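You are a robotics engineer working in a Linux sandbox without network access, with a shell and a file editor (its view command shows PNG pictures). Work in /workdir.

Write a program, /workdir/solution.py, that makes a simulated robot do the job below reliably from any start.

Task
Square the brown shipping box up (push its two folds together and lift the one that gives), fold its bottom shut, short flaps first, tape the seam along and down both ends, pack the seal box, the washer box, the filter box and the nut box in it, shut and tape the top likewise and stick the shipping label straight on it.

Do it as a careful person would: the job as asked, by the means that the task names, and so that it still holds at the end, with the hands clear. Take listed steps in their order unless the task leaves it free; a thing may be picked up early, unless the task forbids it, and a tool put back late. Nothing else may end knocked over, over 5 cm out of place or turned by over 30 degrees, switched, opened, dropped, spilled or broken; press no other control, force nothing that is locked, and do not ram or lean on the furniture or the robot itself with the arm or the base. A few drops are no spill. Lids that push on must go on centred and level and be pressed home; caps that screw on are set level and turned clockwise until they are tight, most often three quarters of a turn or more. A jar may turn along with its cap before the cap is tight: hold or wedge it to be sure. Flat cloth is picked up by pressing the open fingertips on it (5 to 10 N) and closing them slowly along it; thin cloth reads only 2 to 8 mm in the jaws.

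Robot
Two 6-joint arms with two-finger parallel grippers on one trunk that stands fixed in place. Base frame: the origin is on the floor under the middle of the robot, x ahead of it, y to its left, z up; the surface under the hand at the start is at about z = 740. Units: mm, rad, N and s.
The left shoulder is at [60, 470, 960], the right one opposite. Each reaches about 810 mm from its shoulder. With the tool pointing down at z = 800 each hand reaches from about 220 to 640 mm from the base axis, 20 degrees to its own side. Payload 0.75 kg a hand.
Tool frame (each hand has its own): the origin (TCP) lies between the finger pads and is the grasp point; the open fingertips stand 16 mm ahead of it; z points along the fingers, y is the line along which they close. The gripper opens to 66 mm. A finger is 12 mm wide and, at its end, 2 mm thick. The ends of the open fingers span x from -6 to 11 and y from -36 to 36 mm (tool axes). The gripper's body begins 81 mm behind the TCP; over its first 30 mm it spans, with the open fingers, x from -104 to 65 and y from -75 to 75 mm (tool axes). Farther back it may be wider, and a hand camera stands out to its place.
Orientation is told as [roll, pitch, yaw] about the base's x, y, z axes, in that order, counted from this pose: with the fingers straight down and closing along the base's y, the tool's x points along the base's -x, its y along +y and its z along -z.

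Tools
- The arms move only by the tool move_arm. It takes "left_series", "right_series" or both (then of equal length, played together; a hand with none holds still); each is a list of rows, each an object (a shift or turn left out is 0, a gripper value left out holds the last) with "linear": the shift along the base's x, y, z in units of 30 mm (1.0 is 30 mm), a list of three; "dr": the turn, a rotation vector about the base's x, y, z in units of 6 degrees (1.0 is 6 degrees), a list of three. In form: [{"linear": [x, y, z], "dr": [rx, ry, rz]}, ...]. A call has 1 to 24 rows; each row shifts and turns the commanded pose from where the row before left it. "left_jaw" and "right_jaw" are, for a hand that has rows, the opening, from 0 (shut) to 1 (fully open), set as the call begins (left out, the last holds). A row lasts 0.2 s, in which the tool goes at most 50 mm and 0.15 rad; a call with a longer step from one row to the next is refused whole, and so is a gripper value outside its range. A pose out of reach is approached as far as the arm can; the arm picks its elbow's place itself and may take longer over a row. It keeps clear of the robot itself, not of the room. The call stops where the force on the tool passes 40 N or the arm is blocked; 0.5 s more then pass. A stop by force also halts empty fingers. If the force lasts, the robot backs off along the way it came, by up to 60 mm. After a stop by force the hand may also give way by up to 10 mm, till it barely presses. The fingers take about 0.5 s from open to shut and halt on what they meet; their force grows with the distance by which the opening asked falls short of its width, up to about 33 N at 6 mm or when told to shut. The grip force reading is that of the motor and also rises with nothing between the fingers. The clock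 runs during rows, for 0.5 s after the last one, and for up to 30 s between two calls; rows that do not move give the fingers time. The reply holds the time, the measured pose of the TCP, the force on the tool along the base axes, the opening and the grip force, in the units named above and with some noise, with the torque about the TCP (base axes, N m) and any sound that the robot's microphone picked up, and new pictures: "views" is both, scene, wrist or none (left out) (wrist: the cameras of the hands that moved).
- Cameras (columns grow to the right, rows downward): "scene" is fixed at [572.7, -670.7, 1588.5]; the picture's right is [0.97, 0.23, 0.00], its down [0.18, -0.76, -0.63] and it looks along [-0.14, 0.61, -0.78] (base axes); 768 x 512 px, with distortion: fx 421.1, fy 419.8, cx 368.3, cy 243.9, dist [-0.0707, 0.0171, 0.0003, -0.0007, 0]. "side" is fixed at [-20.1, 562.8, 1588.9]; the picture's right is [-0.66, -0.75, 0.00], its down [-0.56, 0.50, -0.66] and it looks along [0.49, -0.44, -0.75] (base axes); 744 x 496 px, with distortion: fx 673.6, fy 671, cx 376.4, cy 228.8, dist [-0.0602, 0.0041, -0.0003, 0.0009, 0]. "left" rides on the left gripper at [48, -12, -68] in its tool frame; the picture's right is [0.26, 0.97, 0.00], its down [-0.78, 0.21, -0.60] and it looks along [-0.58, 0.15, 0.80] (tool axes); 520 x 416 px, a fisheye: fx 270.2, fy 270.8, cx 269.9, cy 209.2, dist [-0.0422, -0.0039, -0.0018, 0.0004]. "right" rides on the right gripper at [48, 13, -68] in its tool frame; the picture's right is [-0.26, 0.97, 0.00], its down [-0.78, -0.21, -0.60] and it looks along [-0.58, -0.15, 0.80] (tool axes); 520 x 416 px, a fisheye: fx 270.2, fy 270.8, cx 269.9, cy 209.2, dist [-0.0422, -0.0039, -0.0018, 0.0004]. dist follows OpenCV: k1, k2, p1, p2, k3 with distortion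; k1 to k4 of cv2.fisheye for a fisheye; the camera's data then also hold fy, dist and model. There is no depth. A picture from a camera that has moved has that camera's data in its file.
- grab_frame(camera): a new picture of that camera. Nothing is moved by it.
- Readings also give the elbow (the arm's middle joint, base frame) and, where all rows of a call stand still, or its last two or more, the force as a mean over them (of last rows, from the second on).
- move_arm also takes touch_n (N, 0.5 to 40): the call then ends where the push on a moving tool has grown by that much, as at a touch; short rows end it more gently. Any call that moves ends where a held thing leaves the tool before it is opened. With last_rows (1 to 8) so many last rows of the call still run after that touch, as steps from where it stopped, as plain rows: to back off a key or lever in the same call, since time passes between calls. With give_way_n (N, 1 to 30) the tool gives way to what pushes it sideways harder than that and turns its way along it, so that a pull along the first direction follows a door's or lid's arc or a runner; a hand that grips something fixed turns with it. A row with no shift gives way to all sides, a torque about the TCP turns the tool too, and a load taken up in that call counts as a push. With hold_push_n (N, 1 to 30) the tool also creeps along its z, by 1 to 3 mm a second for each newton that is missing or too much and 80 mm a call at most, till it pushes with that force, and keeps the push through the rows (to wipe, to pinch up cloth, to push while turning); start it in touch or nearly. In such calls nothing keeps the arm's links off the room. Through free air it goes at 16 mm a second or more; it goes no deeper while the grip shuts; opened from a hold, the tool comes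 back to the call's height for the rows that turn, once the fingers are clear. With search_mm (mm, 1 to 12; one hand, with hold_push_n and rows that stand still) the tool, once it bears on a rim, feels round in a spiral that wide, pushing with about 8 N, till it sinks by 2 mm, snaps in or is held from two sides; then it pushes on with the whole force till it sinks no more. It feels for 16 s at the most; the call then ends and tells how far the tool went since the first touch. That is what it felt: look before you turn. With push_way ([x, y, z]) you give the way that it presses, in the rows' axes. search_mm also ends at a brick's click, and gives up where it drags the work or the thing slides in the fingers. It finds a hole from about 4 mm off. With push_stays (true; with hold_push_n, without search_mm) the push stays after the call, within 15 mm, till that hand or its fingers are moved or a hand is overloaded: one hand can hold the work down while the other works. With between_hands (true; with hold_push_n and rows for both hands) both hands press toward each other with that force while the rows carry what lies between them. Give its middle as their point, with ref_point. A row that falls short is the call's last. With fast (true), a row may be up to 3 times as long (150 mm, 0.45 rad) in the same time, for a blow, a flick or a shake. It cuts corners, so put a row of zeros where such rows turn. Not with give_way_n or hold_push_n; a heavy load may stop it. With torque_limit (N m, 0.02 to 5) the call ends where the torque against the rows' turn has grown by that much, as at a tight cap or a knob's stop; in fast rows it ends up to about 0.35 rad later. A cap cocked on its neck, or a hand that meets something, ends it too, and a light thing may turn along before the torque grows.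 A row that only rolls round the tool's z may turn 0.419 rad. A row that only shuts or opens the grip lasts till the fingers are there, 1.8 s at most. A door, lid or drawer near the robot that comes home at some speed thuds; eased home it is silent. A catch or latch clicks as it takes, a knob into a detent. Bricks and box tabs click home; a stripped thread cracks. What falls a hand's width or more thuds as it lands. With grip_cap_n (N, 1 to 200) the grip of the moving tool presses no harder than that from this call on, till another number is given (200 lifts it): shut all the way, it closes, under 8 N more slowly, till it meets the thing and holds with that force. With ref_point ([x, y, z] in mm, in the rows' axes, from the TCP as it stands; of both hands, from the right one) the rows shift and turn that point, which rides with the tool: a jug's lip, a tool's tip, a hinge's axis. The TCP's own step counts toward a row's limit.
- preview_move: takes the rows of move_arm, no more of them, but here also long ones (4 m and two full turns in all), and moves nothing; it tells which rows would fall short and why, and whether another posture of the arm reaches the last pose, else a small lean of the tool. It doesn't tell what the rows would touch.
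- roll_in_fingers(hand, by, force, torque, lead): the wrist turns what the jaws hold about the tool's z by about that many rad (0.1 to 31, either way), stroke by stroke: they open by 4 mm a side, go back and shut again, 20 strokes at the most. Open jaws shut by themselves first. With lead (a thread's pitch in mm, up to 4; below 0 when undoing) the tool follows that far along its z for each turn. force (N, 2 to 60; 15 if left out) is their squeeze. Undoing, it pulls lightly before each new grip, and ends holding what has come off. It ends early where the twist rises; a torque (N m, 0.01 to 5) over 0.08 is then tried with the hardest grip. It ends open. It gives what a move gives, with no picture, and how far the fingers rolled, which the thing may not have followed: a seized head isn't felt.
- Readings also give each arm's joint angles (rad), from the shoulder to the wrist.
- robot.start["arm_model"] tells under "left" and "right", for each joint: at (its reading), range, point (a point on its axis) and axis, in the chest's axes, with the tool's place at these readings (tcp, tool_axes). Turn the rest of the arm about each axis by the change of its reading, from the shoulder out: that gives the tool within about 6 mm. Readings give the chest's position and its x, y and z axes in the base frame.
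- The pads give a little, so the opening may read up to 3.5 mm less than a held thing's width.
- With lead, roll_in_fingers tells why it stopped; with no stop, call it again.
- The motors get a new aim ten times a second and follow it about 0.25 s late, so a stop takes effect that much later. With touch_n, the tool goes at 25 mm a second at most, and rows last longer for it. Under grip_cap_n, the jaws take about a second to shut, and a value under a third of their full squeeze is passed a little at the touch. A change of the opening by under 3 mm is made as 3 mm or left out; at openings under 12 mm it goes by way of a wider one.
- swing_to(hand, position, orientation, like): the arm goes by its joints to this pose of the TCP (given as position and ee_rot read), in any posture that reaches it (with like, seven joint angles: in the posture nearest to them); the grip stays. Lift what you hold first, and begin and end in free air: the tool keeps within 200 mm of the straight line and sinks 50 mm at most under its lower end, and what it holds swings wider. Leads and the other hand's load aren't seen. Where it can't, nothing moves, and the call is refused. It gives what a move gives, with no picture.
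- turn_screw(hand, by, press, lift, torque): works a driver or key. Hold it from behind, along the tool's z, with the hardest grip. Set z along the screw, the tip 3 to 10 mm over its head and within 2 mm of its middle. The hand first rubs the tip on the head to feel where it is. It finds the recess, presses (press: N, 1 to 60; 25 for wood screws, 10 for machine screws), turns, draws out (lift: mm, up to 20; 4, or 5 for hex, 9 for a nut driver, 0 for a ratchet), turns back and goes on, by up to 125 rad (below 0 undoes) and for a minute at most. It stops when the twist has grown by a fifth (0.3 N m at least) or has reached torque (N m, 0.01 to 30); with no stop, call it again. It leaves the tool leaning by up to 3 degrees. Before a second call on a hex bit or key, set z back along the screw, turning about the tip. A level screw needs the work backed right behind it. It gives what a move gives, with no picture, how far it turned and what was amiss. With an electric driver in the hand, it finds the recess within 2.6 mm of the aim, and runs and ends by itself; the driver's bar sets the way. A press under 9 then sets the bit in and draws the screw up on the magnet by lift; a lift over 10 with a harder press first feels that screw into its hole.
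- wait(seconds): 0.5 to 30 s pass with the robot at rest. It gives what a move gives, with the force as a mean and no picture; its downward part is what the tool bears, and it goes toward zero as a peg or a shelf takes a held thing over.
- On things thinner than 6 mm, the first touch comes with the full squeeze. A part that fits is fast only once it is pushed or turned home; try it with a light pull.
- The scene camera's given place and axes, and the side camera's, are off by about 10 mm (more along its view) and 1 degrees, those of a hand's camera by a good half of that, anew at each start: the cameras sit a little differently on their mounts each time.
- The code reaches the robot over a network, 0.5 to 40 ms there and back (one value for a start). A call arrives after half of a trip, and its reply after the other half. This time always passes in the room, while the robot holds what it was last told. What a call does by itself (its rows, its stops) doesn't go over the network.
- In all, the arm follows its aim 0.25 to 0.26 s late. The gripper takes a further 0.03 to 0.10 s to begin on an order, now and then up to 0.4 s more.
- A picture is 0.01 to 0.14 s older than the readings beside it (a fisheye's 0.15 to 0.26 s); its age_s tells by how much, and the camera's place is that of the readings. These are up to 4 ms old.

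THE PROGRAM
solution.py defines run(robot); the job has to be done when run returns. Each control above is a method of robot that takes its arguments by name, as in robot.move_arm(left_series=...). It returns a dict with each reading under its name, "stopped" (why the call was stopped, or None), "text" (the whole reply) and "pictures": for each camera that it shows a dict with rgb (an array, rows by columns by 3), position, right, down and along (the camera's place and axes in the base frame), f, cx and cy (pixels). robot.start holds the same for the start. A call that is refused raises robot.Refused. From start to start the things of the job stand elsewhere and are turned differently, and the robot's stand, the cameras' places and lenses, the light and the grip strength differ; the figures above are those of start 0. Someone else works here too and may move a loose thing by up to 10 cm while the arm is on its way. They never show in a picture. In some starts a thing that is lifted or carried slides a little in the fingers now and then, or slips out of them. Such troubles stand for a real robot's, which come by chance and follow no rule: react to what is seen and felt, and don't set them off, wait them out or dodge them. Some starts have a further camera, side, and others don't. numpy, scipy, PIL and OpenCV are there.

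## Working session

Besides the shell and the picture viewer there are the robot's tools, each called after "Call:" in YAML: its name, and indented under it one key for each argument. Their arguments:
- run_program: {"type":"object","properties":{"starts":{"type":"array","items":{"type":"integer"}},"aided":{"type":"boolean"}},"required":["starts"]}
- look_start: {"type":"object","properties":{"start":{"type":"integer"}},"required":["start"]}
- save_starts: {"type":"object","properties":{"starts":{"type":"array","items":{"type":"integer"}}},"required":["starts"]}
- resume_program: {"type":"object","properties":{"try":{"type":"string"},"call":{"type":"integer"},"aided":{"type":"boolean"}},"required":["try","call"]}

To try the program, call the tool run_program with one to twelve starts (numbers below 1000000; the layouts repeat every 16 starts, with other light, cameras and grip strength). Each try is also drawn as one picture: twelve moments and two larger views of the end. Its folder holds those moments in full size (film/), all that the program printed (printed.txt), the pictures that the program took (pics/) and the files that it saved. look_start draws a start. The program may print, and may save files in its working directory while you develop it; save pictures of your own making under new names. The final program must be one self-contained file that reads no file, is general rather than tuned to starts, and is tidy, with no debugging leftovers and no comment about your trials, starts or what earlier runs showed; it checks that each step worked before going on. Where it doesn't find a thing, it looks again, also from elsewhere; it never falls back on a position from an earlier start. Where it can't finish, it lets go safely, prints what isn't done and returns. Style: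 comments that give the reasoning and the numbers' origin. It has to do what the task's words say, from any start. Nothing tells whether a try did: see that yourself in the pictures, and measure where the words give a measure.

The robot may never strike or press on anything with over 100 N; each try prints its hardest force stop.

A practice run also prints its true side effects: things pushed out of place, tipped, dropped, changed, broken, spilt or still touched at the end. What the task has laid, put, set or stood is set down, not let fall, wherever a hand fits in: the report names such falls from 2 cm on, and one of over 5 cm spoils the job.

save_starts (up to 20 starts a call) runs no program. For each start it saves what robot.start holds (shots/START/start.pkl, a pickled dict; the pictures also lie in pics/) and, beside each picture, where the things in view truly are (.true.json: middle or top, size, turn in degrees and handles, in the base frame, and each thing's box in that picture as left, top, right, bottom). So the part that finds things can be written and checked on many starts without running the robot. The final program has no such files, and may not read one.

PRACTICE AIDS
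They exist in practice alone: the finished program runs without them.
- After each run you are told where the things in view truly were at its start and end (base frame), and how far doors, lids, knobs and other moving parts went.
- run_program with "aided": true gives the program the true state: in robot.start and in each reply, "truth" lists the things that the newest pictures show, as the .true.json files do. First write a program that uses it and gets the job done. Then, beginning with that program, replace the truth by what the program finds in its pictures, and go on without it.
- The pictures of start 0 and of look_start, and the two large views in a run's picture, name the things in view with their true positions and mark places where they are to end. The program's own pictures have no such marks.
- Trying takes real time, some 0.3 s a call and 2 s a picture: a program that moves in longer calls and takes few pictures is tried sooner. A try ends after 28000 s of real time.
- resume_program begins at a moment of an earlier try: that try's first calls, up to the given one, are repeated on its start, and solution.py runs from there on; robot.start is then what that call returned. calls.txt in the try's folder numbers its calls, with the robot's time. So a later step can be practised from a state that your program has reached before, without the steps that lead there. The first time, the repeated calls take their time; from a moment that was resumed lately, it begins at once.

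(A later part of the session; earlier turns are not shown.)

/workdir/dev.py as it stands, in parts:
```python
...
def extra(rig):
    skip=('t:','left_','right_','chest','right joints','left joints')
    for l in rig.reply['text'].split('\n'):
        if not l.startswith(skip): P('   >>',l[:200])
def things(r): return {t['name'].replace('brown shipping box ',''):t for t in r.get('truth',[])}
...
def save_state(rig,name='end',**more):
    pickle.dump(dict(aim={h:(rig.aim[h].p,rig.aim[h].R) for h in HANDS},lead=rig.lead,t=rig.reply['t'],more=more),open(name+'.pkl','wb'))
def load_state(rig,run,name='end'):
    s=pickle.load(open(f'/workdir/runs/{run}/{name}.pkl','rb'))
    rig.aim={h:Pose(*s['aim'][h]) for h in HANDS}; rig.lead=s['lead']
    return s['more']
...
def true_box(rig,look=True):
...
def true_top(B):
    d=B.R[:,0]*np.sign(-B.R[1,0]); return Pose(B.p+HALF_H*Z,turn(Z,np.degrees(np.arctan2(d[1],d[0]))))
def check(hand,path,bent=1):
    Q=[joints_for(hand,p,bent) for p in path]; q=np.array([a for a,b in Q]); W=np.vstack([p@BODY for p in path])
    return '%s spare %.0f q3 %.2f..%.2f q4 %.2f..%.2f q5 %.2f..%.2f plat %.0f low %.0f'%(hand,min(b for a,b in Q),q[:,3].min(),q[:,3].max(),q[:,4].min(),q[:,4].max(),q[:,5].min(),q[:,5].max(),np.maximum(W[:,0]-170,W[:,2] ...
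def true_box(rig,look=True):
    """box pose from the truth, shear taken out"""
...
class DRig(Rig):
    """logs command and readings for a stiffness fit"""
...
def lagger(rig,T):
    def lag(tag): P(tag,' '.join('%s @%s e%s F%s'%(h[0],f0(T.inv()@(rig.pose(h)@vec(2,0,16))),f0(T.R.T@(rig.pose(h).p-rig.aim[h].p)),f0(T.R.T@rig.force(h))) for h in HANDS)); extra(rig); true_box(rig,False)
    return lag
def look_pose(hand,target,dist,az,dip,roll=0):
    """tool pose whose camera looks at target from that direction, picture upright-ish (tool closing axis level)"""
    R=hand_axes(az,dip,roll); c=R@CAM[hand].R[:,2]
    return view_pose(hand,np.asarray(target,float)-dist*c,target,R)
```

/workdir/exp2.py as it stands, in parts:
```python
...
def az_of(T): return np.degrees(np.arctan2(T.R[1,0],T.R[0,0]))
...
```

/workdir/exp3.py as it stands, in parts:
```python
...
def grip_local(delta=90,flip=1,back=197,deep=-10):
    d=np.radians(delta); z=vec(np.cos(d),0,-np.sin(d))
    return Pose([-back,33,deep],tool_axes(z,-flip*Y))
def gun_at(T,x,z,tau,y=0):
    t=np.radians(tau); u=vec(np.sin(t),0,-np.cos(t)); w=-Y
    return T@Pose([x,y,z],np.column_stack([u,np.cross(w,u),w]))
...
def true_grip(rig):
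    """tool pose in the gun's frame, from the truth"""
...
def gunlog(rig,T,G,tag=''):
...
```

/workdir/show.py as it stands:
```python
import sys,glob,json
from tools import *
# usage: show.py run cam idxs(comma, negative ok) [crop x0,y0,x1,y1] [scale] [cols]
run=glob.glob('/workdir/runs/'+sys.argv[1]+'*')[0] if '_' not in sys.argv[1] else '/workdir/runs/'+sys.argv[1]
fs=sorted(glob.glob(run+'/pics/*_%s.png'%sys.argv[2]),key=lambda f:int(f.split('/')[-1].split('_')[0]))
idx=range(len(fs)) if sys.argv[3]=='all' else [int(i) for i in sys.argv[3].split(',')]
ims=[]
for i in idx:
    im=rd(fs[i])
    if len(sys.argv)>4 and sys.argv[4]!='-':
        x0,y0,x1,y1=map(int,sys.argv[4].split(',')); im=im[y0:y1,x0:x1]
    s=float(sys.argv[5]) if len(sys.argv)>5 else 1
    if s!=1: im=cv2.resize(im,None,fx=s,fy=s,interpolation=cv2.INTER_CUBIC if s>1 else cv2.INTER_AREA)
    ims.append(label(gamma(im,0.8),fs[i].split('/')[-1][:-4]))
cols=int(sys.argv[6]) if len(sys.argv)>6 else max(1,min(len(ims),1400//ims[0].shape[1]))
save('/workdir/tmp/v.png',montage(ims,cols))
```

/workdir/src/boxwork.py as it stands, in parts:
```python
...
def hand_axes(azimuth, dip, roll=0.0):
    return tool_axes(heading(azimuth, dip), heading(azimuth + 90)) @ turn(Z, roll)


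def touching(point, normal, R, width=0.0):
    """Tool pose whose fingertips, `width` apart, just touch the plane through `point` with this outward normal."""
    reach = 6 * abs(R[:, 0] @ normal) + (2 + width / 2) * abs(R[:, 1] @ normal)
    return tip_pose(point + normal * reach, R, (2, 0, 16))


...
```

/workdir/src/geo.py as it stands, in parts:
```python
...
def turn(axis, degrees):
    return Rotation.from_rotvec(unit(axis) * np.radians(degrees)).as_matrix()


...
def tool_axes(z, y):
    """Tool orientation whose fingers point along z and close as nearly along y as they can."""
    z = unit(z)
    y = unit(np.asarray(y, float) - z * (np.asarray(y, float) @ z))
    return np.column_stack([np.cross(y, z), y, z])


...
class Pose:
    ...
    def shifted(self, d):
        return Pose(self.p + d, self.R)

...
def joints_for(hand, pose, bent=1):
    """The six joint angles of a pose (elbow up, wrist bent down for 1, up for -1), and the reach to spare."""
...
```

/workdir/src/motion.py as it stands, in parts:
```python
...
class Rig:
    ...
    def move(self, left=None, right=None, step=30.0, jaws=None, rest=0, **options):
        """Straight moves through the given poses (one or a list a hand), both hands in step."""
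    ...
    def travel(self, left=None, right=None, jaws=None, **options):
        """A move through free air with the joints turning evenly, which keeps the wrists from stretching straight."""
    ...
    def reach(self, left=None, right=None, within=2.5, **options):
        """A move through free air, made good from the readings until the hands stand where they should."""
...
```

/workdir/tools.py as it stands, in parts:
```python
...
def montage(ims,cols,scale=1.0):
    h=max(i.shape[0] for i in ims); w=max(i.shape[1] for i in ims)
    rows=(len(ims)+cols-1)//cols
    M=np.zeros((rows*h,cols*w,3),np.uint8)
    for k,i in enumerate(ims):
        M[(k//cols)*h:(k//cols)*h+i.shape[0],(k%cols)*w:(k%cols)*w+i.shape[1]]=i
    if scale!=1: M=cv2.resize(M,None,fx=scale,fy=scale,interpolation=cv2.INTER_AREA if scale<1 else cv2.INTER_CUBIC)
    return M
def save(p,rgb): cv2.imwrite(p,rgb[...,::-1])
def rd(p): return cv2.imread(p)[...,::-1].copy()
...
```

View /workdir/tmp/v.png

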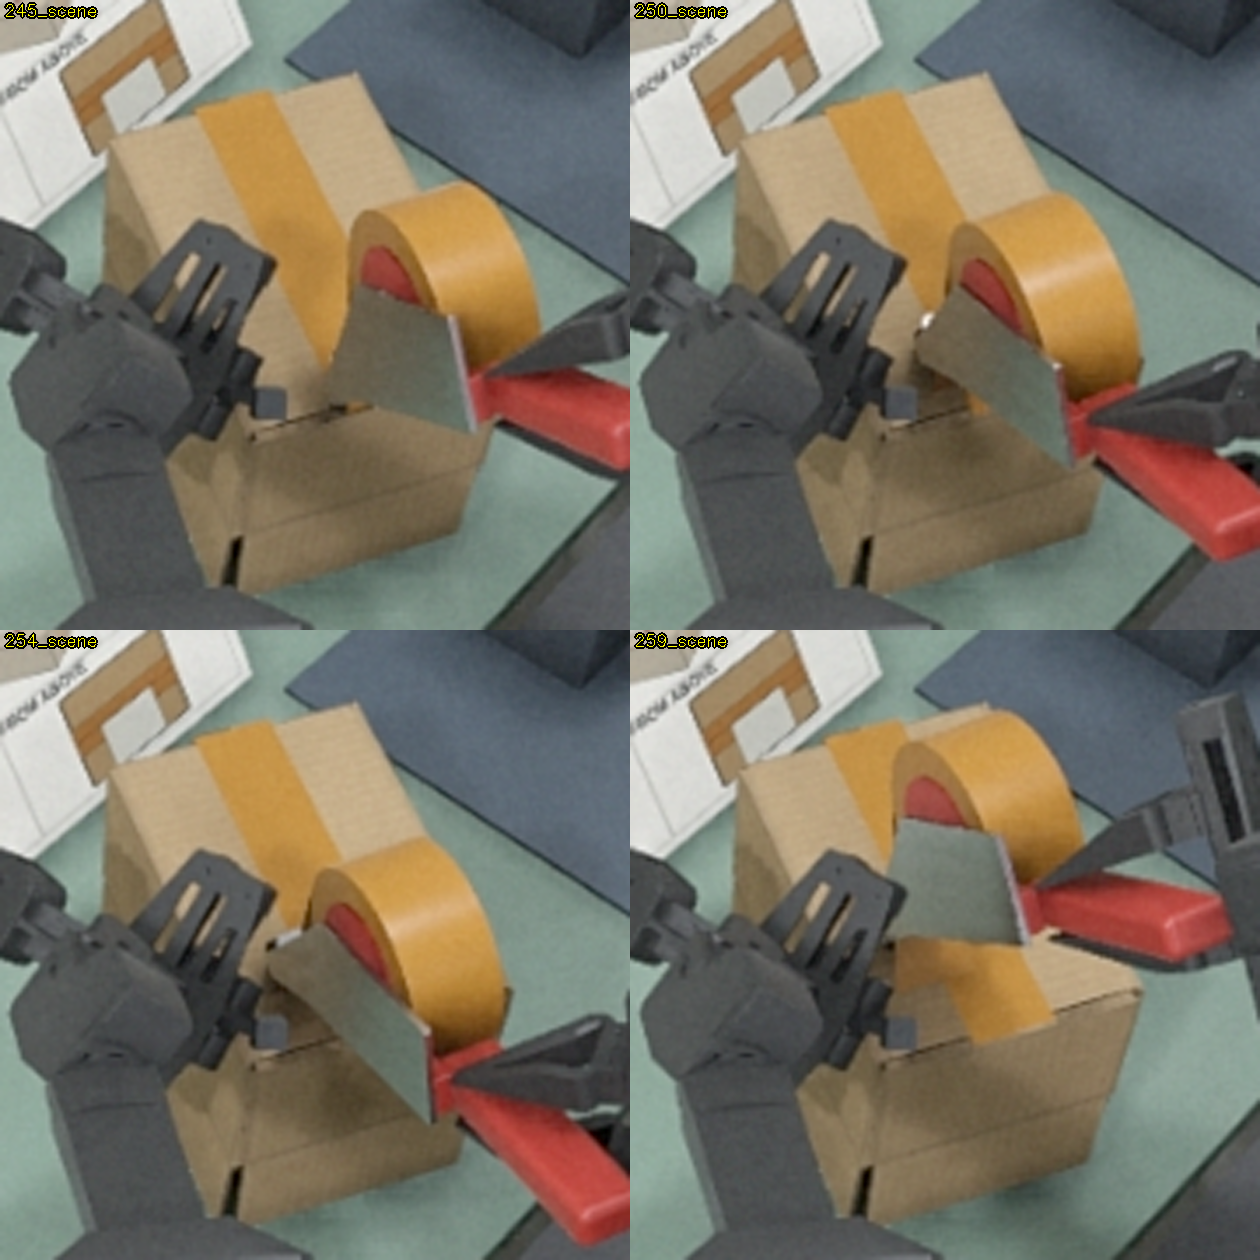

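```bash
cd /workdir && cat > solution.py <<'EOF'
import sys
sys.path.insert(0,'/workdir')
from exp3 import *
def run(robot):
    rig=DRig(robot); S=load_state(rig,'047_start4','side'); T=Pose(*S['T']); G=Pose(*S['G']); K=Pose(*S['K'])
    robot.grab_frame(camera='side'); rig.reply=robot.wait(seconds=0.5); lag=lagger(rig,T)
    def go(x,z,tau,y=-8):
        rig.move(right=gun_at(T,x,z,tau,y)@G,step=6); gunlog(rig,T,G,'%d %d %d'%(x,z,tau))
    for p in [(-50,-10,25),(-95,-10,35),(-125,-8,45),(-135,-2,50),(-145,0,53,-3),(-145,-10,53,0),(-120,-10,53,0),(-100,-10,53,0),(-85,-10,53,0),(-85,-25,53,0),(-85,-40,53,0),(-85,-55,53,0),(-85,-55,45,0),(-85,-55,38,0),(-85,-55,30,0)]:
        go(*p)
        if p[:3] in ((-145,-10,53),(-85,-10,53),(-85,-55,53),(-85,-55,30)): robot.grab_frame(camera='scene')
    go(-150,-55,30,0); go(-160,30,30,0); robot.grab_frame(camera='scene')
    lag('end'); P(rig.heard); P(list(rig.reply))
    save_state(rig,'cut',T=(T.p,T.R),K=(K.p,K.R),G=(G.p,G.R))
EOF
```

```text
(no output)
```

Call:
resume_program:
  try: "047_start4"
  call: 205
  aided: true

```text
start 4: the program ran to its end; ended at 409 s after 24 calls; force stops 0; side effects: ct gun is still touched; ct carton back bottom is still touched; picture: runs/048_start4/film.png
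truly, at the start (base frame, mm): brown shipping box middle [410.0, 50.0, 742.0], turned -90.0 degrees; seal box middle [631.0, 421.0, 764.0], turned 150.0 degrees; brown shipping box inside top [365.0, 50.0, 818.0], turned -90.0 degrees; washer box middle [579.0, 336.0, 766.0], turned 145.0 degrees; filter box middle [521.0, 489.0, 763.0], turned 147.0 degrees; nut box middle [468.0, 405.0, 765.0], turned 151.0 degrees; shipping label middle [450.0, -450.0, 821.0], turned -90.0 degrees; brown shipping box back bottom flap middle [321.0, -100.0, 751.0], turned to 0.0 degrees (shut 90.0, open 0.0); brown shipping box back wall middle [410.0, -100.0, 751.0], turned to 178.0 degrees (shut 90.0, open 0.0); brown shipping box front bottom flap middle [321.0, 50.0, 742.0], turned to 0.0 degrees (shut 90.0, open 0.0); brown shipping box left bottom flap middle [325.0, 85.0, 748.0], turned to 0.0 degrees (shut 90.0, open 0.0); brown shipping box back top flap middle [499.0, -100.0, 751.0], turned to 0.0 degrees (shut 90.0, open 0.0); brown shipping box left wall middle [410.0, 85.0, 748.0], turned to 2.0 degrees (shut 90.0, open 0.0); brown shipping box front top flap middle [499.0, 50.0, 742.0], turned to 0.0 degrees (shut 90.0, open 0.0); brown shipping box left top flap middle [495.0, 85.0, 748.0], turned to 0.0 degrees (shut 90.0, open 0.0); red tape gun middle [410.0, -315.0, 775.0], turned 0.0 degrees
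truly, at the end (base frame, mm): brown shipping box middle [358.0, -87.0, 866.0], turned -29.0 degrees; seal box middle [631.0, 421.0, 764.0], turned 150.0 degrees; brown shipping box inside top [395.0, -20.0, 911.0], turned -29.0 degrees; washer box middle [579.0, 336.0, 766.0], turned 145.0 degrees; filter box middle [521.0, 489.0, 763.0], turned 147.0 degrees; nut box middle [468.0, 405.0, 765.0], turned 151.0 degrees; shipping label middle [450.0, -450.0, 821.0], turned -90.0 degrees; brown shipping box left bottom flap middle [330.0, 17.0, 913.0], turned to 90.0 degrees (shut 90.0, open 0.0); red tape gun middle [230.0, 75.0, 1092.0], turned -24.0 degrees; brown shipping box back bottom flap middle [413.0, 15.0, 917.0], turned to 90.3 degrees (shut 90.0, open 0.0); brown shipping box back wall middle [431.0, 49.0, 866.0], turned to 89.5 degrees (shut 90.0, open 0.0); brown shipping box left wall middle [297.0, 35.0, 866.0], turned to 90.5 degrees (shut 90.0, open 0.0); brown shipping box front bottom flap middle [377.0, -53.0, 917.0], turned to 90.2 degrees (shut 90.0, open 0.0); brown shipping box right bottom flap middle [459.0, -55.0, 913.0], turned to 90.0 degrees (shut 90.0, open 0.0); brown shipping box left top flap middle [297.0, 35.0, 781.0], turned to -0.0 degrees (shut 90.0, open 0.0); brown shipping box back top flap middle [432.0, 49.0, 778.0], turned to -1.7 degrees (shut 90.0, open 0.0)
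truly, parts that move: brown shipping box back bottom flap turns from 90 (shut) to 0 (open) degrees: 0 at the start, 0 to 90.3 on the way, 90.3 at the end; brown shipping box back wall turns from 90 (shut) to 0 (open) degrees: 178 at the start, 89.1 to 178 on the way, 89.5 at the end; brown shipping box front bottom flap turns from 90 (shut) to 0 (open) degrees: 0 at the start, 0 to 90.3 on the way, 90.2 at the end; brown shipping box left bottom flap turns from 90 (shut) to 0 (open) degrees: 0 at the start, 0 to 90.1 on the way, 90 at the end; brown shipping box back top flap turns from 90 (shut) to 0 (open) degrees: 0 at the start, -4.7 to 0.3 on the way, -1.7 at the end; brown shipping box left wall turns from 90 (shut) to 0 (open) degrees: 2 at the start, 2 to 90.9 on the way, 90.5 at the end; brown shipping box front top flap turns from 90 (shut) to 0 (open) degrees: 0 at the start, 0 to 1.6 on the way, 1.6 at the end; brown shipping box left top flap turns from 90 (shut) to 0 (open) degrees: 0 at the start, 0 to 0 on the way, -0 at the end
```

```bash
cd /workdir && W=400 ./last; ./states; ./py show.py 048 scene -5,-3,-2,-1 360,130,540,310 3 2
```

```text
== 048_start4  (229 calls)
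-50 -10 25 cmd [-50 -8 -10] read [-37 -0 12] true [-32 3 11] tau 30 lean 4 dl 45 tw -3 F[0 9 7] w21.8 bb=90 fb=90
   >> heard: rip, rip
-95 -10 35 cmd [-95 -8 -10] read [-84 -1 10] true [-78 -0 11] tau 40 lean 3 dl 46 tw -3 F[4 -9 -1] w21.9 bb=90 fb=90
   >> heard: rip, rip
-125 -8 45 cmd [-125 -8 -8] read [-125 -3 4] true [-123 -1 5] tau 48 lean 3 dl 46 tw -2 F[5 -10 -5] w21.9 bb=90 fb=90
   >> heard: rip
-135 -2 50 cmd [-135 -8 -2] read [-135 -5 3] true [-134 -6 2] tau 51 lean 2 dl 46 tw -2 F[8 -10 -7] w21.7 bb=90 fb=90
-145 0 53 cmd [-145 -3 -0] read [-144 -1 4] true [-144 -2 3] tau 54 lean 2 dl 46 tw -2 F[9 -13 -7] w21.7 bb=90 fb=90
-145 -10 53 cmd [-145 0 -10] read [-146 3 -6] true [-146 4 -8] tau 54 lean 2 dl 46 tw -1 F[-2 1 0] w21.7 bb=90 fb=90
-120 -10 53 cmd [-120 -0 -10] read [-129 4 -13] true [-130 5 -16] tau 54 lean 3 dl 46 tw -1 F[-10 13 -3] w21.7 bb=90 fb=90
-100 -10 53 cmd [-100 -0 -10] read [-124 4 -13] true [-130 2 -21] tau 51 lean 3 dl 46 tw 0 F[-14 11 -3] w22.1 bb=90 fb=90
   >> heard: rip
-85 -10 53 cmd [-85 -0 -10] read [-115 4 -13] true [-129 2 -27] tau 47 lean 3 dl 46 tw 2 F[-14 12 -3] w22.9 bb=90 fb=90
-85 -25 53 cmd [-85 -0 -25] read [-114 4 -23] true [-130 2 -39] tau 46 lean 3 dl 46 tw 3 F[-5 -0 -1] w23.1 bb=90 fb=90
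-85 -40 53 cmd [-85 -0 -40] read [-113 3 -37] true [-129 -0 -53] tau 46 lean 3 dl 46 tw 3 F[-6 1 0] w23.2 bb=90 fb=90
   >> heard: rip
-85 -55 53 cmd [-85 -0 -55] read [-112 3 -52] true [-129 -0 -68] tau 46 lean 3 dl 46 tw 3 F[-6 1 0] w23.2 bb=90 fb=90
-85 -55 45 cmd [-85 -0 -55] read [-113 5 -52] true [-131 -9 -66] tau 39 lean -0 dl 50 tw 3 F[-10 8 -4] w23.3 bb=90 fb=90
-85 -55 38 cmd [-85 -0 -55] read [-117 4 -49] true [-136 -9 -62] tau 32 lean -0 dl 50 tw 3 F[-12 8 -1] w23.4 bb=90 fb=90
-85 -55 30 cmd [-85 -0 -55] read [-119 6 -44] true [-142 -9 -54] tau 23 lean -1 dl 50 tw 3 F[-12 11 1] w23.4 bb=90 fb=90
-150 -55 30 cmd [-150 -0 -55] read [-146 0 -49] true [-165 3 -61] tau 25 lean 2 dl 45 tw 3 F[5 -10 -7] w23.0 bb=90 fb=90
-160 30 30 cmd [-160 -0 30] read [-158 4 34] true [-176 7 24] tau 26 lean 2 dl 45 tw 3 F[6 -13 -11] w23.0 bb=90 fb=90
end l @[-77 62 -2] e[6 -3 23] F[-3 1 19] r @[-223 17 208] e[-2 2 3] F[6 -13 -11]
   truebox [394.7 -19.1 866.2] az 151.1 H [0, 0, -1.0] sh 90 bb=90 fb=90 lb=90 rb=90 bt=-2
rip, riprip, ripripriprip
['stopped', 'text', 't', 'left_position', 'left_ee_rot', 'left_force', 'left_moment', 'left_gripper_width', 'left_grip_force', 'left_joint angles', 'left_elbow', 'right_position', 'right_ee_rot', 'right_force', 'right_moment', 'right_gripper_width', 'right_grip_force', 'right_joint angles', 'right_elbow', "right joints allow a turn about the tool's z of", 'chest position', 'chest axes', 'truth', '
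048_start4 cut@228
```

View /workdir/tmp/v.png

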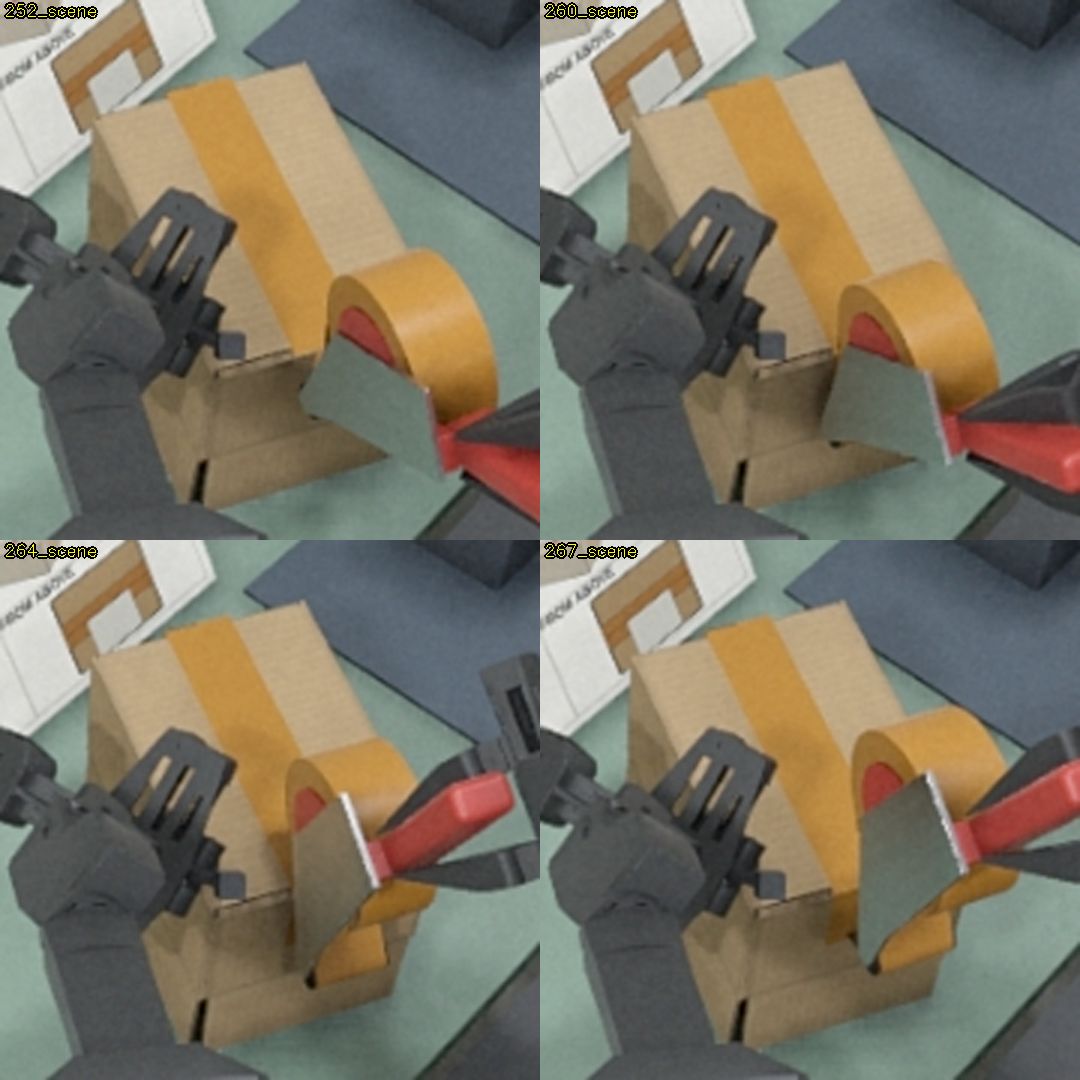

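```bash
cd /workdir && cat > solution.py <<'EOF'
import sys
sys.path.insert(0,'/workdir')
from exp3 import *
def run(robot):
    rig=DRig(robot); S=load_state(rig,'048_start4','cut'); T=Pose(*S['T']); G=Pose(*S['G']); K=Pose(*S['K'])
    robot.grab_frame(camera='side'); rig.reply=robot.wait(seconds=0.5); lag=lagger(rig,T)
    def go(x,z,tau,y=-8):
        rig.move(right=gun_at(T,x,z,tau,y)@G,step=10); gunlog(rig,T,G,'%d %d %d'%(x,z,tau))
    for p in [(-160,60,30,0),(-140,90,20,0),(-100,110,10,-30),(-20,100,10,-60),(60,80,0,-100)]:
        go(*p)
    rig.move(left=rig.aim['left'].shifted(100*Z)); 
    robot.grab_frame(camera='scene')
    tgt=T@vec(-113,0,-20)
    rig.travel(left=look_pose('left',tgt,200,az_of(T)-25,42)); st(rig,'look')
    robot.grab_frame(camera='left'); robot.grab_frame(camera='scene'); robot.grab_frame(camera='side')
    lag('end'); P(rig.heard); P(list(rig.reply)[18:])
    save_state(rig,'away',T=(T.p,T.R),K=(K.p,K.R),G=(G.p,G.R))
EOF
```

```text
(no output)
```

Call:
resume_program:
  try: "048_start4"
  call: 228
  aided: true

```text
start 4: the program ran to its end; ended at 426 s after 13 calls; force stops 0; side effects: ct gun is still touched; picture: runs/049_start4/film.png
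truly, at the start (base frame, mm): brown shipping box middle [410.0, 50.0, 742.0], turned -90.0 degrees; seal box middle [631.0, 421.0, 764.0], turned 150.0 degrees; brown shipping box inside top [365.0, 50.0, 818.0], turned -90.0 degrees; washer box middle [579.0, 336.0, 766.0], turned 145.0 degrees; filter box middle [521.0, 489.0, 763.0], turned 147.0 degrees; nut box middle [468.0, 405.0, 765.0], turned 151.0 degrees; shipping label middle [450.0, -450.0, 821.0], turned -90.0 degrees; brown shipping box back bottom flap middle [321.0, -100.0, 751.0], turned to 0.0 degrees (shut 90.0, open 0.0); brown shipping box back wall middle [410.0, -100.0, 751.0], turned to 178.0 degrees (shut 90.0, open 0.0); brown shipping box front bottom flap middle [321.0, 50.0, 742.0], turned to 0.0 degrees (shut 90.0, open 0.0); brown shipping box left bottom flap middle [325.0, 85.0, 748.0], turned to 0.0 degrees (shut 90.0, open 0.0); brown shipping box back top flap middle [499.0, -100.0, 751.0], turned to 0.0 degrees (shut 90.0, open 0.0); brown shipping box left wall middle [410.0, 85.0, 748.0], turned to 2.0 degrees (shut 90.0, open 0.0); brown shipping box front top flap middle [499.0, 50.0, 742.0], turned to 0.0 degrees (shut 90.0, open 0.0); brown shipping box left top flap middle [495.0, 85.0, 748.0], turned to 0.0 degrees (shut 90.0, open 0.0); red tape gun middle [410.0, -315.0, 775.0], turned 0.0 degrees
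truly, at the end (base frame, mm): brown shipping box middle [355.0, -81.0, 866.0], turned -28.0 degrees; seal box middle [631.0, 421.0, 764.0], turned 150.0 degrees; brown shipping box inside top [392.0, -13.0, 911.0], turned -28.0 degrees; washer box middle [579.0, 336.0, 766.0], turned 145.0 degrees; filter box middle [521.0, 489.0, 763.0], turned 147.0 degrees; nut box middle [468.0, 405.0, 765.0], turned 151.0 degrees; shipping label middle [450.0, -450.0, 821.0], turned -90.0 degrees; red tape gun middle [450.0, -155.0, 1137.0], turned 114.0 degrees; brown shipping box left wall middle [293.0, 40.0, 866.0], turned to 90.5 degrees (shut 90.0, open 0.0); brown shipping box left bottom flap middle [326.0, 22.0, 913.0], turned to 90.0 degrees (shut 90.0, open 0.0); brown shipping box left top flap middle [293.0, 40.0, 782.0], turned to -0.0 degrees (shut 90.0, open 0.0); brown shipping box back bottom flap middle [409.0, 22.0, 917.0], turned to 90.3 degrees (shut 90.0, open 0.0); brown shipping box back wall middle [427.0, 55.0, 866.0], turned to 89.5 degrees (shut 90.0, open 0.0); brown shipping box front bottom flap middle [373.0, -47.0, 917.0], turned to 90.2 degrees (shut 90.0, open 0.0); brown shipping box back top flap middle [427.0, 55.0, 778.0], turned to 0.3 degrees (shut 90.0, open 0.0); brown shipping box front top flap middle [356.0, -80.0, 778.0], turned to 0.9 degrees (shut 90.0, open 0.0)
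truly, parts that move: brown shipping box back bottom flap turns from 90 (shut) to 0 (open) degrees: 0 at the start, 0 to 90.3 on the way, 90.3 at the end; brown shipping box back wall turns from 90 (shut) to 0 (open) degrees: 178 at the start, 89.5 to 178 on the way, 89.5 at the end; brown shipping box front bottom flap turns from 90 (shut) to 0 (open) degrees: 0 at the start, 0 to 90.3 on the way, 90.2 at the end; brown shipping box left bottom flap turns from 90 (shut) to 0 (open) degrees: 0 at the start, 0 to 90 on the way, 90 at the end; brown shipping box back top flap turns from 90 (shut) to 0 (open) degrees: 0 at the start, -1.9 to 0.3 on the way, 0.3 at the end; brown shipping box left wall turns from 90 (shut) to 0 (open) degrees: 2 at the start, 2 to 90.5 on the way, 90.5 at the end; brown shipping box front top flap turns from 90 (shut) to 0 (open) degrees: 0 at the start, 0 to 0.9 on the way, 0.9 at the end; brown shipping box left top flap turns from 90 (shut) to 0 (open) degrees: 0 at the start, 0 to 0 on the way, -0 at the end
```

```bash
cd /workdir && W=400 ./last; ./states; ./py show.py 049 scene -2 360,130,540,310 3 2; cp tmp/v.png tmp/a.png; ./py show.py 049 left -1 - 1.3; ./py -c "
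from tools import *
save('tmp/v.png',montage([rd('tmp/a.png'),rd('tmp/v.png')],2))"
```

```text
== 049_start4  (241 calls)
-160 60 30 cmd [-160 -0 60] read [-159 5 65] true [-176 8 54] tau 26 lean 2 dl 45 tw 3 F[8 -14 -12] w23.0 bb=90 fb=90
   >> heard: snap
-140 90 20 cmd [-140 -0 90] read [-138 7 90] true [-159 9 81] tau 15 lean 1 dl 45 tw 3 F[-2 1 -9] w23.0 bb=90 fb=90
-100 110 10 cmd [-100 -30 110] read [-95 -22 114] true [-111 -11 107] tau 7 lean 3 dl 43 tw 2 F[-3 15 6] w22.7 bb=90 fb=90
-20 100 10 cmd [-20 -60 100] read [-17 -52 103] true [-32 -41 97] tau 6 lean 4 dl 43 tw 2 F[1 14 4] w22.6 bb=90 fb=90
60 80 0 cmd [60 -100 80] read [63 -98 84] true [48 -87 80] tau -5 lean 4 dl 42 tw 2 F[-6 -8 -12] w22.6 bb=90 fb=90
look l t426 [216 118 916] e [0.2 1.5 5.2] 0.9 F [2 -7 -1] w0.0 q5 0.24
look r t426 [440 -146 1198] e [4.5 1.5 4.9] 0.4 F [-7 -3 -10] w22.6 q5 1.15
end l @[-215 28 -15] e[-1 1 5] F[5 -6 -1] r @[98 -82 266] e[3 3 5] F[-5 -7 -10]
   truebox [391.1 -12.8 866.2] az 151.7 H [0, 0, -1.0] sh 90 bb=90 fb=90 lb=90 rb=90
snap
['right_elbow', "left joints allow a turn about the tool's z of", 'chest position', 'chest axes', 'truth', 'pictures']
049_start4 away@238
```

View /workdir/tmp/v.png

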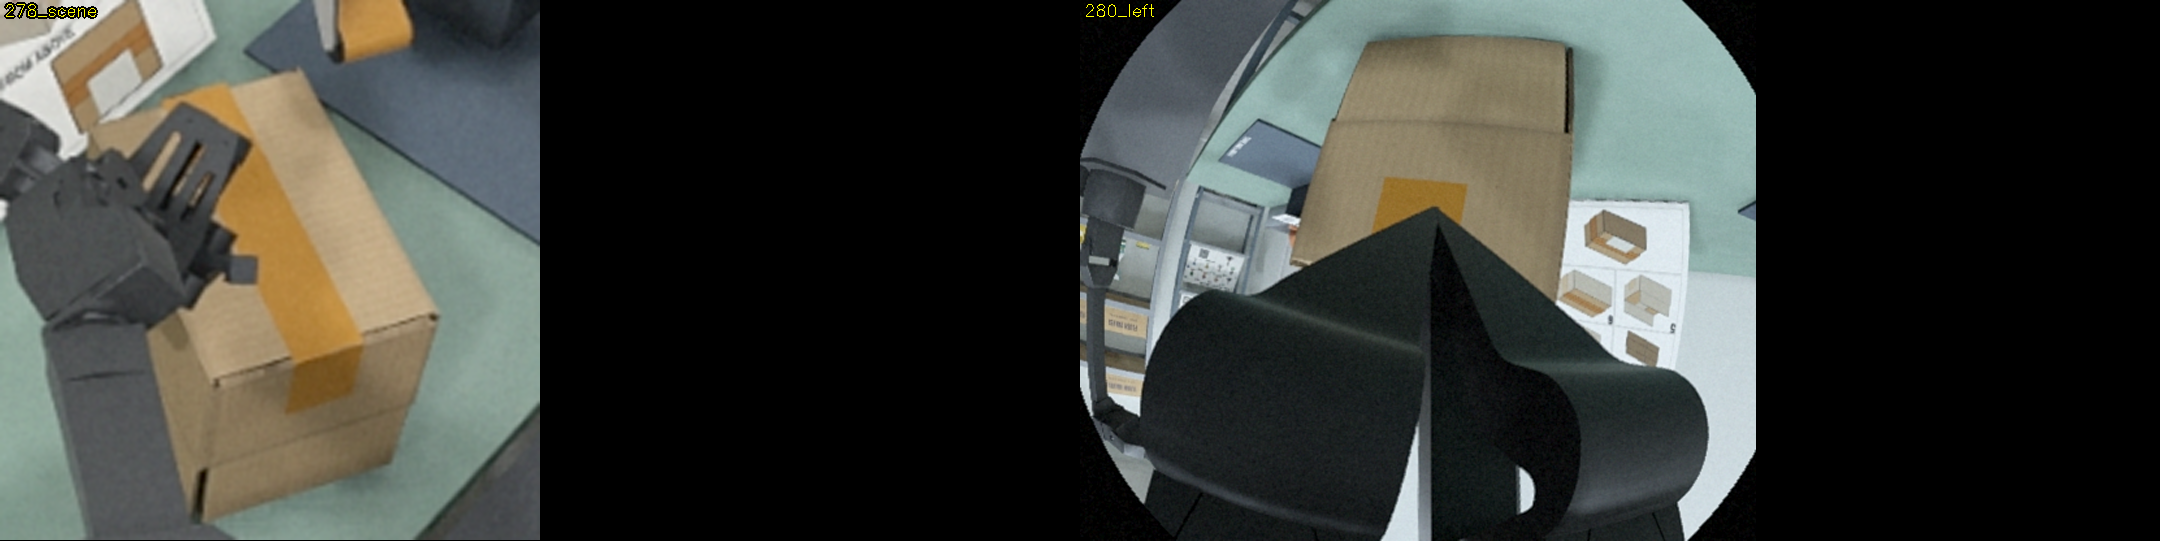

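```bash
cd /workdir && cat > exp4.py <<'EOF'
from exp3 import *
def chuck(B,s,d=20,lam=15,way=1,sq=0):
    """left: open tips on the +Y wall of the frame B (x seam, z up, at the box's middle), box rolled by 180*s about the axis"""
    R=tool_axes(-Y,X)            # real camera (tool +x) up or down?
    if R[2,0]<0: R=tool_axes(-Y,-X)
    R=turn(Y,way*180*s)@R
    line=R[:,1]; lean=lam*np.cos(np.pi*s)
    R=turn(turn(Y,way*180*s)@X,lean)@R
    return B@touching(vec(0,HALF_W-sq,-d),Y,R,0)
def tail(B,d=20,sq=0,az=15,dip=12,roll=0):
    R=hand_axes(90+az,dip,roll)
    return B@touching(vec(0,-HALF_W+sq,-d),-Y,R,0)
if __name__=='__main__':
    B=Pose([*SPOT,866.2],turn(Z,SPOT_YAW))
    lift=lambda s:np.interp(s,[0,.01,.2,.8,.99,1],[0,30,75,75,0,-33.5])
    for way in (1,-1):
        path=[chuck(B.shifted(lift(s)*Z),s,way=way) for s in np.linspace(0,1,11)]
        print(way,check('left',path),f1(path[0].R[:,2]*100),f1(path[-1].R[:,2]*100),f0(path[5]@vec(-110,0,-120)))
        print([round(joints_for('left',p)[0][5],2) for p in path])
    for az in (0,10,18):
      for roll in (0,180):
        path=[tail(B.shifted(lift(s)*Z),az=az,roll=roll) for s in np.linspace(0,1,11)]
        print(az,roll,check('right',path),f1(path[0].R[:,0]*100))
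EOF
./py exp4.py
```

```text
1 left spare 30 q3 1.29..1.54 q4 1.45..1.73 q5 -3.09..2.89 plat 217 low 768 [-51.2 -81.9 -25.9] [-51.2 -81.9 -25.9] [414 213 921]
[np.float64(1.03), np.float64(1.47), np.float64(1.85), np.float64(2.14), np.float64(2.39), np.float64(2.63), np.float64(2.89), np.float64(-3.09), np.float64(-2.74), np.float64(-2.43), np.float64(-2.14)]
-1 left spare 27 q3 1.29..1.54 q4 1.45..1.74 q5 -2.14..1.03 plat 240 low 768 [-51.2 -81.9 -25.9] [-51.2 -81.9 -25.9] [604 95 921]
[np.float64(1.03), np.float64(0.74), np.float64(0.41), np.float64(0.06), np.float64(-0.24), np.float64(-0.5), np.float64(-0.73), np.float64(-0.98), np.float64(-1.28), np.float64(-1.68), np.float64(-2.14)]
0 0 right spare 321 q3 2.91..2.95 q4 0.91..1.25 q5 -3.12..-3.03 plat 27 low 767 [-11.0 -17.6 -97.8]
0 180 right spare 320 q3 2.91..2.95 q4 0.92..1.26 q5 0.02..0.10 plat 26 low 727 [11.0 17.6 97.8]
10 0 right spare 310 q3 2.54..2.63 q4 0.94..1.23 q5 -3.07..-2.87 plat 62 low 767 [-7.8 -19.3 -97.8]
10 180 right spare 309 q3 2.54..2.63 q4 0.96..1.24 q5 0.07..0.27 plat 62 low 727 [7.8 19.3 97.8]
18 0 right spare 294 q3 2.27..2.39 q4 0.99..1.22 q5 -3.01..-2.74 plat 80 low 767 [-5.0 -20.2 -97.8]
18 180 right spare 294 q3 2.28..2.39 q4 1.00..1.22 q5 0.13..0.39 plat 79 low 727 [5.0 20.2 97.8]
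```

```bash
cd /workdir && cat > solution.py <<'EOF'
import sys
sys.path.insert(0,'/workdir')
from exp4 import *
def run(robot):
    rig=DRig(robot); S=load_state(rig,'048_start4','cut'); T=Pose(*S['T']); G=Pose(*S['G']); K=Pose(*S['K'])
    robot.grab_frame(camera='side'); rig.reply=robot.wait(seconds=0.5); lag=lagger(rig,T)
    rig.move(right=[gun_at(T,-160,70,25)@G,gun_at(T,-60,70,10,-60)@G],left=rig.aim['left'].shifted(vec(-20,40,80)),step=20); extra(rig)
    G0=grip_local(52,1,190,-3)
    robot.grab_frame(camera='scene'); rig.reply=robot.wait(seconds=0.5); G=true_grip(rig)
    rig.travel(right=[gun_at(T,140,40,0,-100)@G,(K@G0).shifted(110*Z)]); robot.grab_frame(camera='scene'); rig.reply=robot.wait(seconds=0.5); G=true_grip(rig)
    rig.reach(right=(K@G0).shifted(50*Z)); true_grip(rig)
    rig.reach(right=(K@G0).shifted(2*Z),step=8); true_grip(rig); P(things(rig.reply).get('red tape gun'))
    rig.move(jaws={'right':45},rest=3); P(things(rig.reply).get('red tape gun'))
    rig.move(right=rig.aim['right'].shifted(80*Z)); P(things(rig.reply).get('red tape gun'))
    B=true_box(rig); T=true_top(B); B=Pose(B.p,T.R); lag=lagger(rig,B)
    save_state(rig,'returned')
    W=B.R[:,1]
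    L=lambda b,s,sq:chuck(b,s,way=-1,sq=sq); R=lambda b,sq:tail(b,az=12,roll=35,sq=sq)
    P(check('right',[R(B,0)]))
    rig.travel(left=L(B,0,-50).shifted(120*Z),right=R(B,-60).shifted(170*Z),jaws={'left':66,'right':0})
    rig.move(left=L(B,0,-40),right=R(B,-40))
    rig.reach(left=L(B,0,-8),right=R(B,-8)); lag('near')
    for sq in (5,15,25):
        rig.move(left=L(B,0,sq),right=R(B,sq),step=5); lag(sq)
    robot.grab_frame(camera='side')
    save_state(rig,'squeezed',B=(B.p,B.R))
    off=lambda s:vec(-25*np.sin(np.pi*s),0,np.interp(s,[0,.2,.7,1],[25,65,65,0]))
    for a,b in ((0,0),(0,.25),(.25,.5),(.5,.75),(.75,1)):
        ss=np.linspace(a,b,5)[1:]
        rig.move(left=[L(B.shifted(off(s)),s,25) for s in ss],right=[R(B.shifted(off(s)),25) for s in ss],step=12); lag(b); robot.grab_frame(camera='side')
    for z in (-20,-36):
        rig.move(left=L(B.shifted(z*Z),1,25),right=R(B.shifted(z*Z),25),step=6); lag(z)
    E=B.shifted(-36*Z)
    rig.move(left=L(E,1,-20),right=R(E,-20),step=6); lag('off')
    rig.move(left=L(E,1,-50).shifted(60*Z),right=R(E,-50).shifted(60*Z)); true_box(rig)
    save_state(rig,'turned')
EOF
```

```text
(no output)
```

Call:
resume_program:
  try: "048_start4"
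  call: 228
  aided: true

```text
start 4: the program ran to its end; ended at 465 s after 45 calls; force stops 0; side effects: none; picture: runs/050_start4/film.png
truly, at the start (base frame, mm): brown shipping box middle [410.0, 50.0, 742.0], turned -90.0 degrees; seal box middle [631.0, 421.0, 764.0], turned 150.0 degrees; brown shipping box inside top [365.0, 50.0, 818.0], turned -90.0 degrees; washer box middle [579.0, 336.0, 766.0], turned 145.0 degrees; filter box middle [521.0, 489.0, 763.0], turned 147.0 degrees; nut box middle [468.0, 405.0, 765.0], turned 151.0 degrees; shipping label middle [450.0, -450.0, 821.0], turned -90.0 degrees; brown shipping box back bottom flap middle [321.0, -100.0, 751.0], turned to 0.0 degrees (shut 90.0, open 0.0); brown shipping box back wall middle [410.0, -100.0, 751.0], turned to 178.0 degrees (shut 90.0, open 0.0); brown shipping box front bottom flap middle [321.0, 50.0, 742.0], turned to 0.0 degrees (shut 90.0, open 0.0); brown shipping box left bottom flap middle [325.0, 85.0, 748.0], turned to 0.0 degrees (shut 90.0, open 0.0); brown shipping box back top flap middle [499.0, -100.0, 751.0], turned to 0.0 degrees (shut 90.0, open 0.0); brown shipping box left wall middle [410.0, 85.0, 748.0], turned to 2.0 degrees (shut 90.0, open 0.0); brown shipping box front top flap middle [499.0, 50.0, 742.0], turned to 0.0 degrees (shut 90.0, open 0.0); brown shipping box left top flap middle [495.0, 85.0, 748.0], turned to 0.0 degrees (shut 90.0, open 0.0); red tape gun middle [410.0, -315.0, 775.0], turned 0.0 degrees
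truly, at the end (base frame, mm): brown shipping box middle [346.0, -63.0, 854.0], turned -120.0 degrees; seal box middle [631.0, 421.0, 764.0], turned 150.0 degrees; brown shipping box inside top [346.0, 26.0, 854.0], turned -120.0 degrees; washer box middle [579.0, 336.0, 766.0], turned 145.0 degrees; filter box middle [521.0, 489.0, 763.0], turned 147.0 degrees; nut box middle [468.0, 405.0, 765.0], turned 151.0 degrees; shipping label middle [450.0, -450.0, 821.0], turned -90.0 degrees; brown shipping box back wall middle [423.0, 70.0, 854.0], turned to 89.6 degrees (shut 90.0, open 0.0); brown shipping box front top flap middle [423.0, -108.0, 854.0], turned to -1.0 degrees (shut 90.0, open 0.0); brown shipping box back top flap middle [500.0, 25.0, 853.0], turned to 1.3 degrees (shut 90.0, open 0.0); brown shipping box back bottom flap middle [360.0, 62.0, 853.0], turned to 90.1 degrees (shut 90.0, open 0.0); brown shipping box front bottom flap middle [322.0, -5.0, 854.0], turned to 90.2 degrees (shut 90.0, open 0.0); brown shipping box right bottom flap middle [344.0, 26.0, 927.0], turned to 89.9 degrees (shut 90.0, open 0.0); brown shipping box right wall middle [384.0, 3.0, 965.0], turned to 90.4 degrees (shut 90.0, open 0.0); brown shipping box left bottom flap middle [345.0, 28.0, 780.0], turned to 89.9 degrees (shut 90.0, open 0.0); brown shipping box right top flap middle [458.0, -40.0, 965.0], turned to 0.0 degrees (shut 90.0, open 0.0)
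truly, parts that move: brown shipping box back bottom flap turns from 90 (shut) to 0 (open) degrees: 0 at the start, 0 to 90.3 on the way, 90.1 at the end; brown shipping box back wall turns from 90 (shut) to 0 (open) degrees: 178 at the start, 89.5 to 178 on the way, 89.6 at the end; brown shipping box front bottom flap turns from 90 (shut) to 0 (open) degrees: 0 at the start, 0 to 90.2 on the way, 90.2 at the end; brown shipping box left bottom flap turns from 90 (shut) to 0 (open) degrees: 0 at the start, 0 to 90 on the way, 89.9 at the end; brown shipping box back top flap turns from 90 (shut) to 0 (open) degrees: 0 at the start, -1.7 to 1.7 on the way, 1.3 at the end; brown shipping box left wall turns from 90 (shut) to 0 (open) degrees: 2 at the start, 2 to 90.5 on the way, 90.4 at the end; brown shipping box front top flap turns from 90 (shut) to 0 (open) degrees: 0 at the start, -1 to 0 on the way, -1 at the end; brown shipping box left top flap turns from 90 (shut) to 0 (open) degrees: 0 at the start, 0 to 1.3 on the way, 1.3 at the end
```

```bash
cd /workdir && sed -i "s# s/-0.0,/0,/g; s/0.0,/0,/g'# s/-0\\\\.0,/0,/g; s/\\\\b0\\\\.0,/0,/g'#" last; W=260 ./last; ./states
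```

```text
== 050_start4  (273 calls)
   >> heard: snap
   grip p [-200.0 34.4 -6.9] delta 43.0 twist 2.1 w 22.6
   grip p [-199.3 30.0 -10.3] delta 40.7 twist 1.9 w 22.4
   grip p [-199.9 29.5 -9.3] delta 40.5 twist 1.0 w 22.3
   grip p [-199.2 30.0 -7.8] delta 50.2 twist -1.1 w 21.8
{'name': 'red tape gun', 'centre': [420.0, -310.0, 779.0], 'size': [307.0, 125.0, 58.0], 'yaw': 2.0, 'tilt': 2, 'foot_top_z': [743.0, 814.0], 'handles': [[327.0, -330.0, 782.0]]}
{'name': 'red tape gun', 'centre': [419.0, -312.0, 775.0], 'size': [307.0, 125.0, 58.0], 'yaw': 2.0, 'tilt': 0, 'foot_top_z': [746.0, 804.0], 'handles': [[326.0, -333.0, 775.0]]}
{'name': 'red tape gun', 'centre': [419.0, -312.0, 775.0], 'size': [307.0, 125.0, 58.0], 'yaw': 2.0, 'tilt': 0, 'foot_top_z': [746.0, 804.0], 'handles': [[326.0, -333.0, 775.0]]}
   truebox [389.7 -5.0 866.1] az 152.0 H [0, 0, -1.0] sh 90 bb=90 fb=90 lb=90 rb=90
right spare 295 q3 2.47..2.47 q4 1.12..1.12 q5 -2.34..-2.34 plat 76 low 798
near l @[1 88 -20] e[0 0 0] F[3 -0 2] r @[1 -88 -20] e[0 0 0] F[1 -1 4]
   truebox [389.6 -4.8 866.2] az 152.1 H [0, 0, -1.0] sh 90 bb=90 fb=90 lb=90 rb=90 bt=1
5 l @[-2 82 -26] e[-2 7 -6] F[11 4 -6] r @[2 -75 -22] e[2 -0 -2] F[-2 -10 7]
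   truebox [392.1 -0.7 866.2] az 152.1 H [0, 0, -1.0] sh 90 bb=90 fb=90 lb=90 rb=90 bt=1
15 l @[2 88 -26] e[2 23 -6] F[3 10 -4] r @[5 -69 -22] e[5 -4 -2] F[-2 -18 9]
   truebox [398.6 2.5 866.2] az 152.0 H [0, 0, -1.0] sh 90 bb=90 fb=90 lb=90 rb=90 bt=1
25 l @[9 98 -26] e[8 42 -6] F[1 16 -2] r @[10 -61 -22] e[10 -6 -2] F[0 -25 12]
   truebox [406.9 6.7 866.1] az 151.4 H [0, 0, -1.0] sh 90 bb=90 fb=90 lb=90 rb=90 bt=2
0 l @[9 93 1] e[8 38 -4] F[6 12 -4] r @[10 -64 -14] e[9 -9 -19] F[4 -5 -11]
   truebox [404.3 2.0 883.4] az 151.2 H [0.06, 0.11, -0.99] sh 90 bb=90 fb=90 lb=90 rb=90 bt=1
0.25 l @[-4 87 37] e[11 41 -8] F[2 16 -3] r @[1 -71 31] e[16 -8 -13] F[6 -9 -7]
   truebox [395.4 3.8 911.4] az 150.8 H [-0.03, -0.1, -0.99] sh 90 bb=90 fb=90 lb=90 rb=90 bt=1
0.5 l @[-4 83 46] e[17 42 1] F[-7 11 4] r @[-27 -73 32] e[-5 -6 -12] F[2 -4 -4]
   truebox [380.8 7.4 914.4] az 134.9 H [0.36, -0.41, -0.84] sh 90 bb=90 fb=90 lb=90 rb=90 bt=1
0.75 l @[2 88 47] e[16 42 12] F[-10 14 11] r @[-14 -71 22] e[2 -7 -12] F[-3 -23 6]
   truebox [382.6 10.5 904.2] az 139.9 H [0.56, -0.46, -0.69] sh 90 bb=90 fb=90 lb=90 rb=90 bt=2
1 l @[15 106 -16] e[14 51 4] F[5 16 6] r @[6 -60 -16] e[6 -4 4] F[-3 -27 15]
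   truebox [398.5 16.0 853.5] az 49.8 H [0.78, -0.63, 0.0] sh 90 bb=90 fb=90 lb=90 rb=90 bt=1 lt=1
-20 l @[21 106 -27] e[20 51 13] F[-8 13 10] r @[9 -57 -36] e[9 -2 3] F[-2 -21 14]
   truebox [404.0 15.0 853.4] az 47.7 H [0.8, -0.6, 0.0] sh 90 bb=90 fb=90 lb=90 rb=90 bt=1 ft=-1 lt=1
-36 l @[22 105 -42] e[21 50 14] F[-7 12 12] r @[8 -57 -53] e[8 -2 3] F[-0 -16 12]
   truebox [403.7 14.2 853.5] az 47.4 H [0.82, -0.57, 0.0] sh 90 bb=90 fb=90 lb=90 rb=90 bt=1 ft=-1 lt=1
off l @[-1 101 -55] e[-1 1 1] F[-6 -2 3] r @[-2 -102 -59] e[-2 -1 -3] F[1 4 -7]
   truebox [384.8 3.5 853.6] az 54.3 H [0.87, -0.5, 0.0] sh 90 bb=90 fb=90 lb=90 rb=90 bt=1 ft=-1 lt=1
   truebox [384.8 3.4 853.5] az 57.5 H [0.87, -0.5, 0.0] sh 90 bb=90 fb=90 lb=90 rb=90 bt=1 ft=-1
050_start4 returned@246 squeezed@255 turned@273
```

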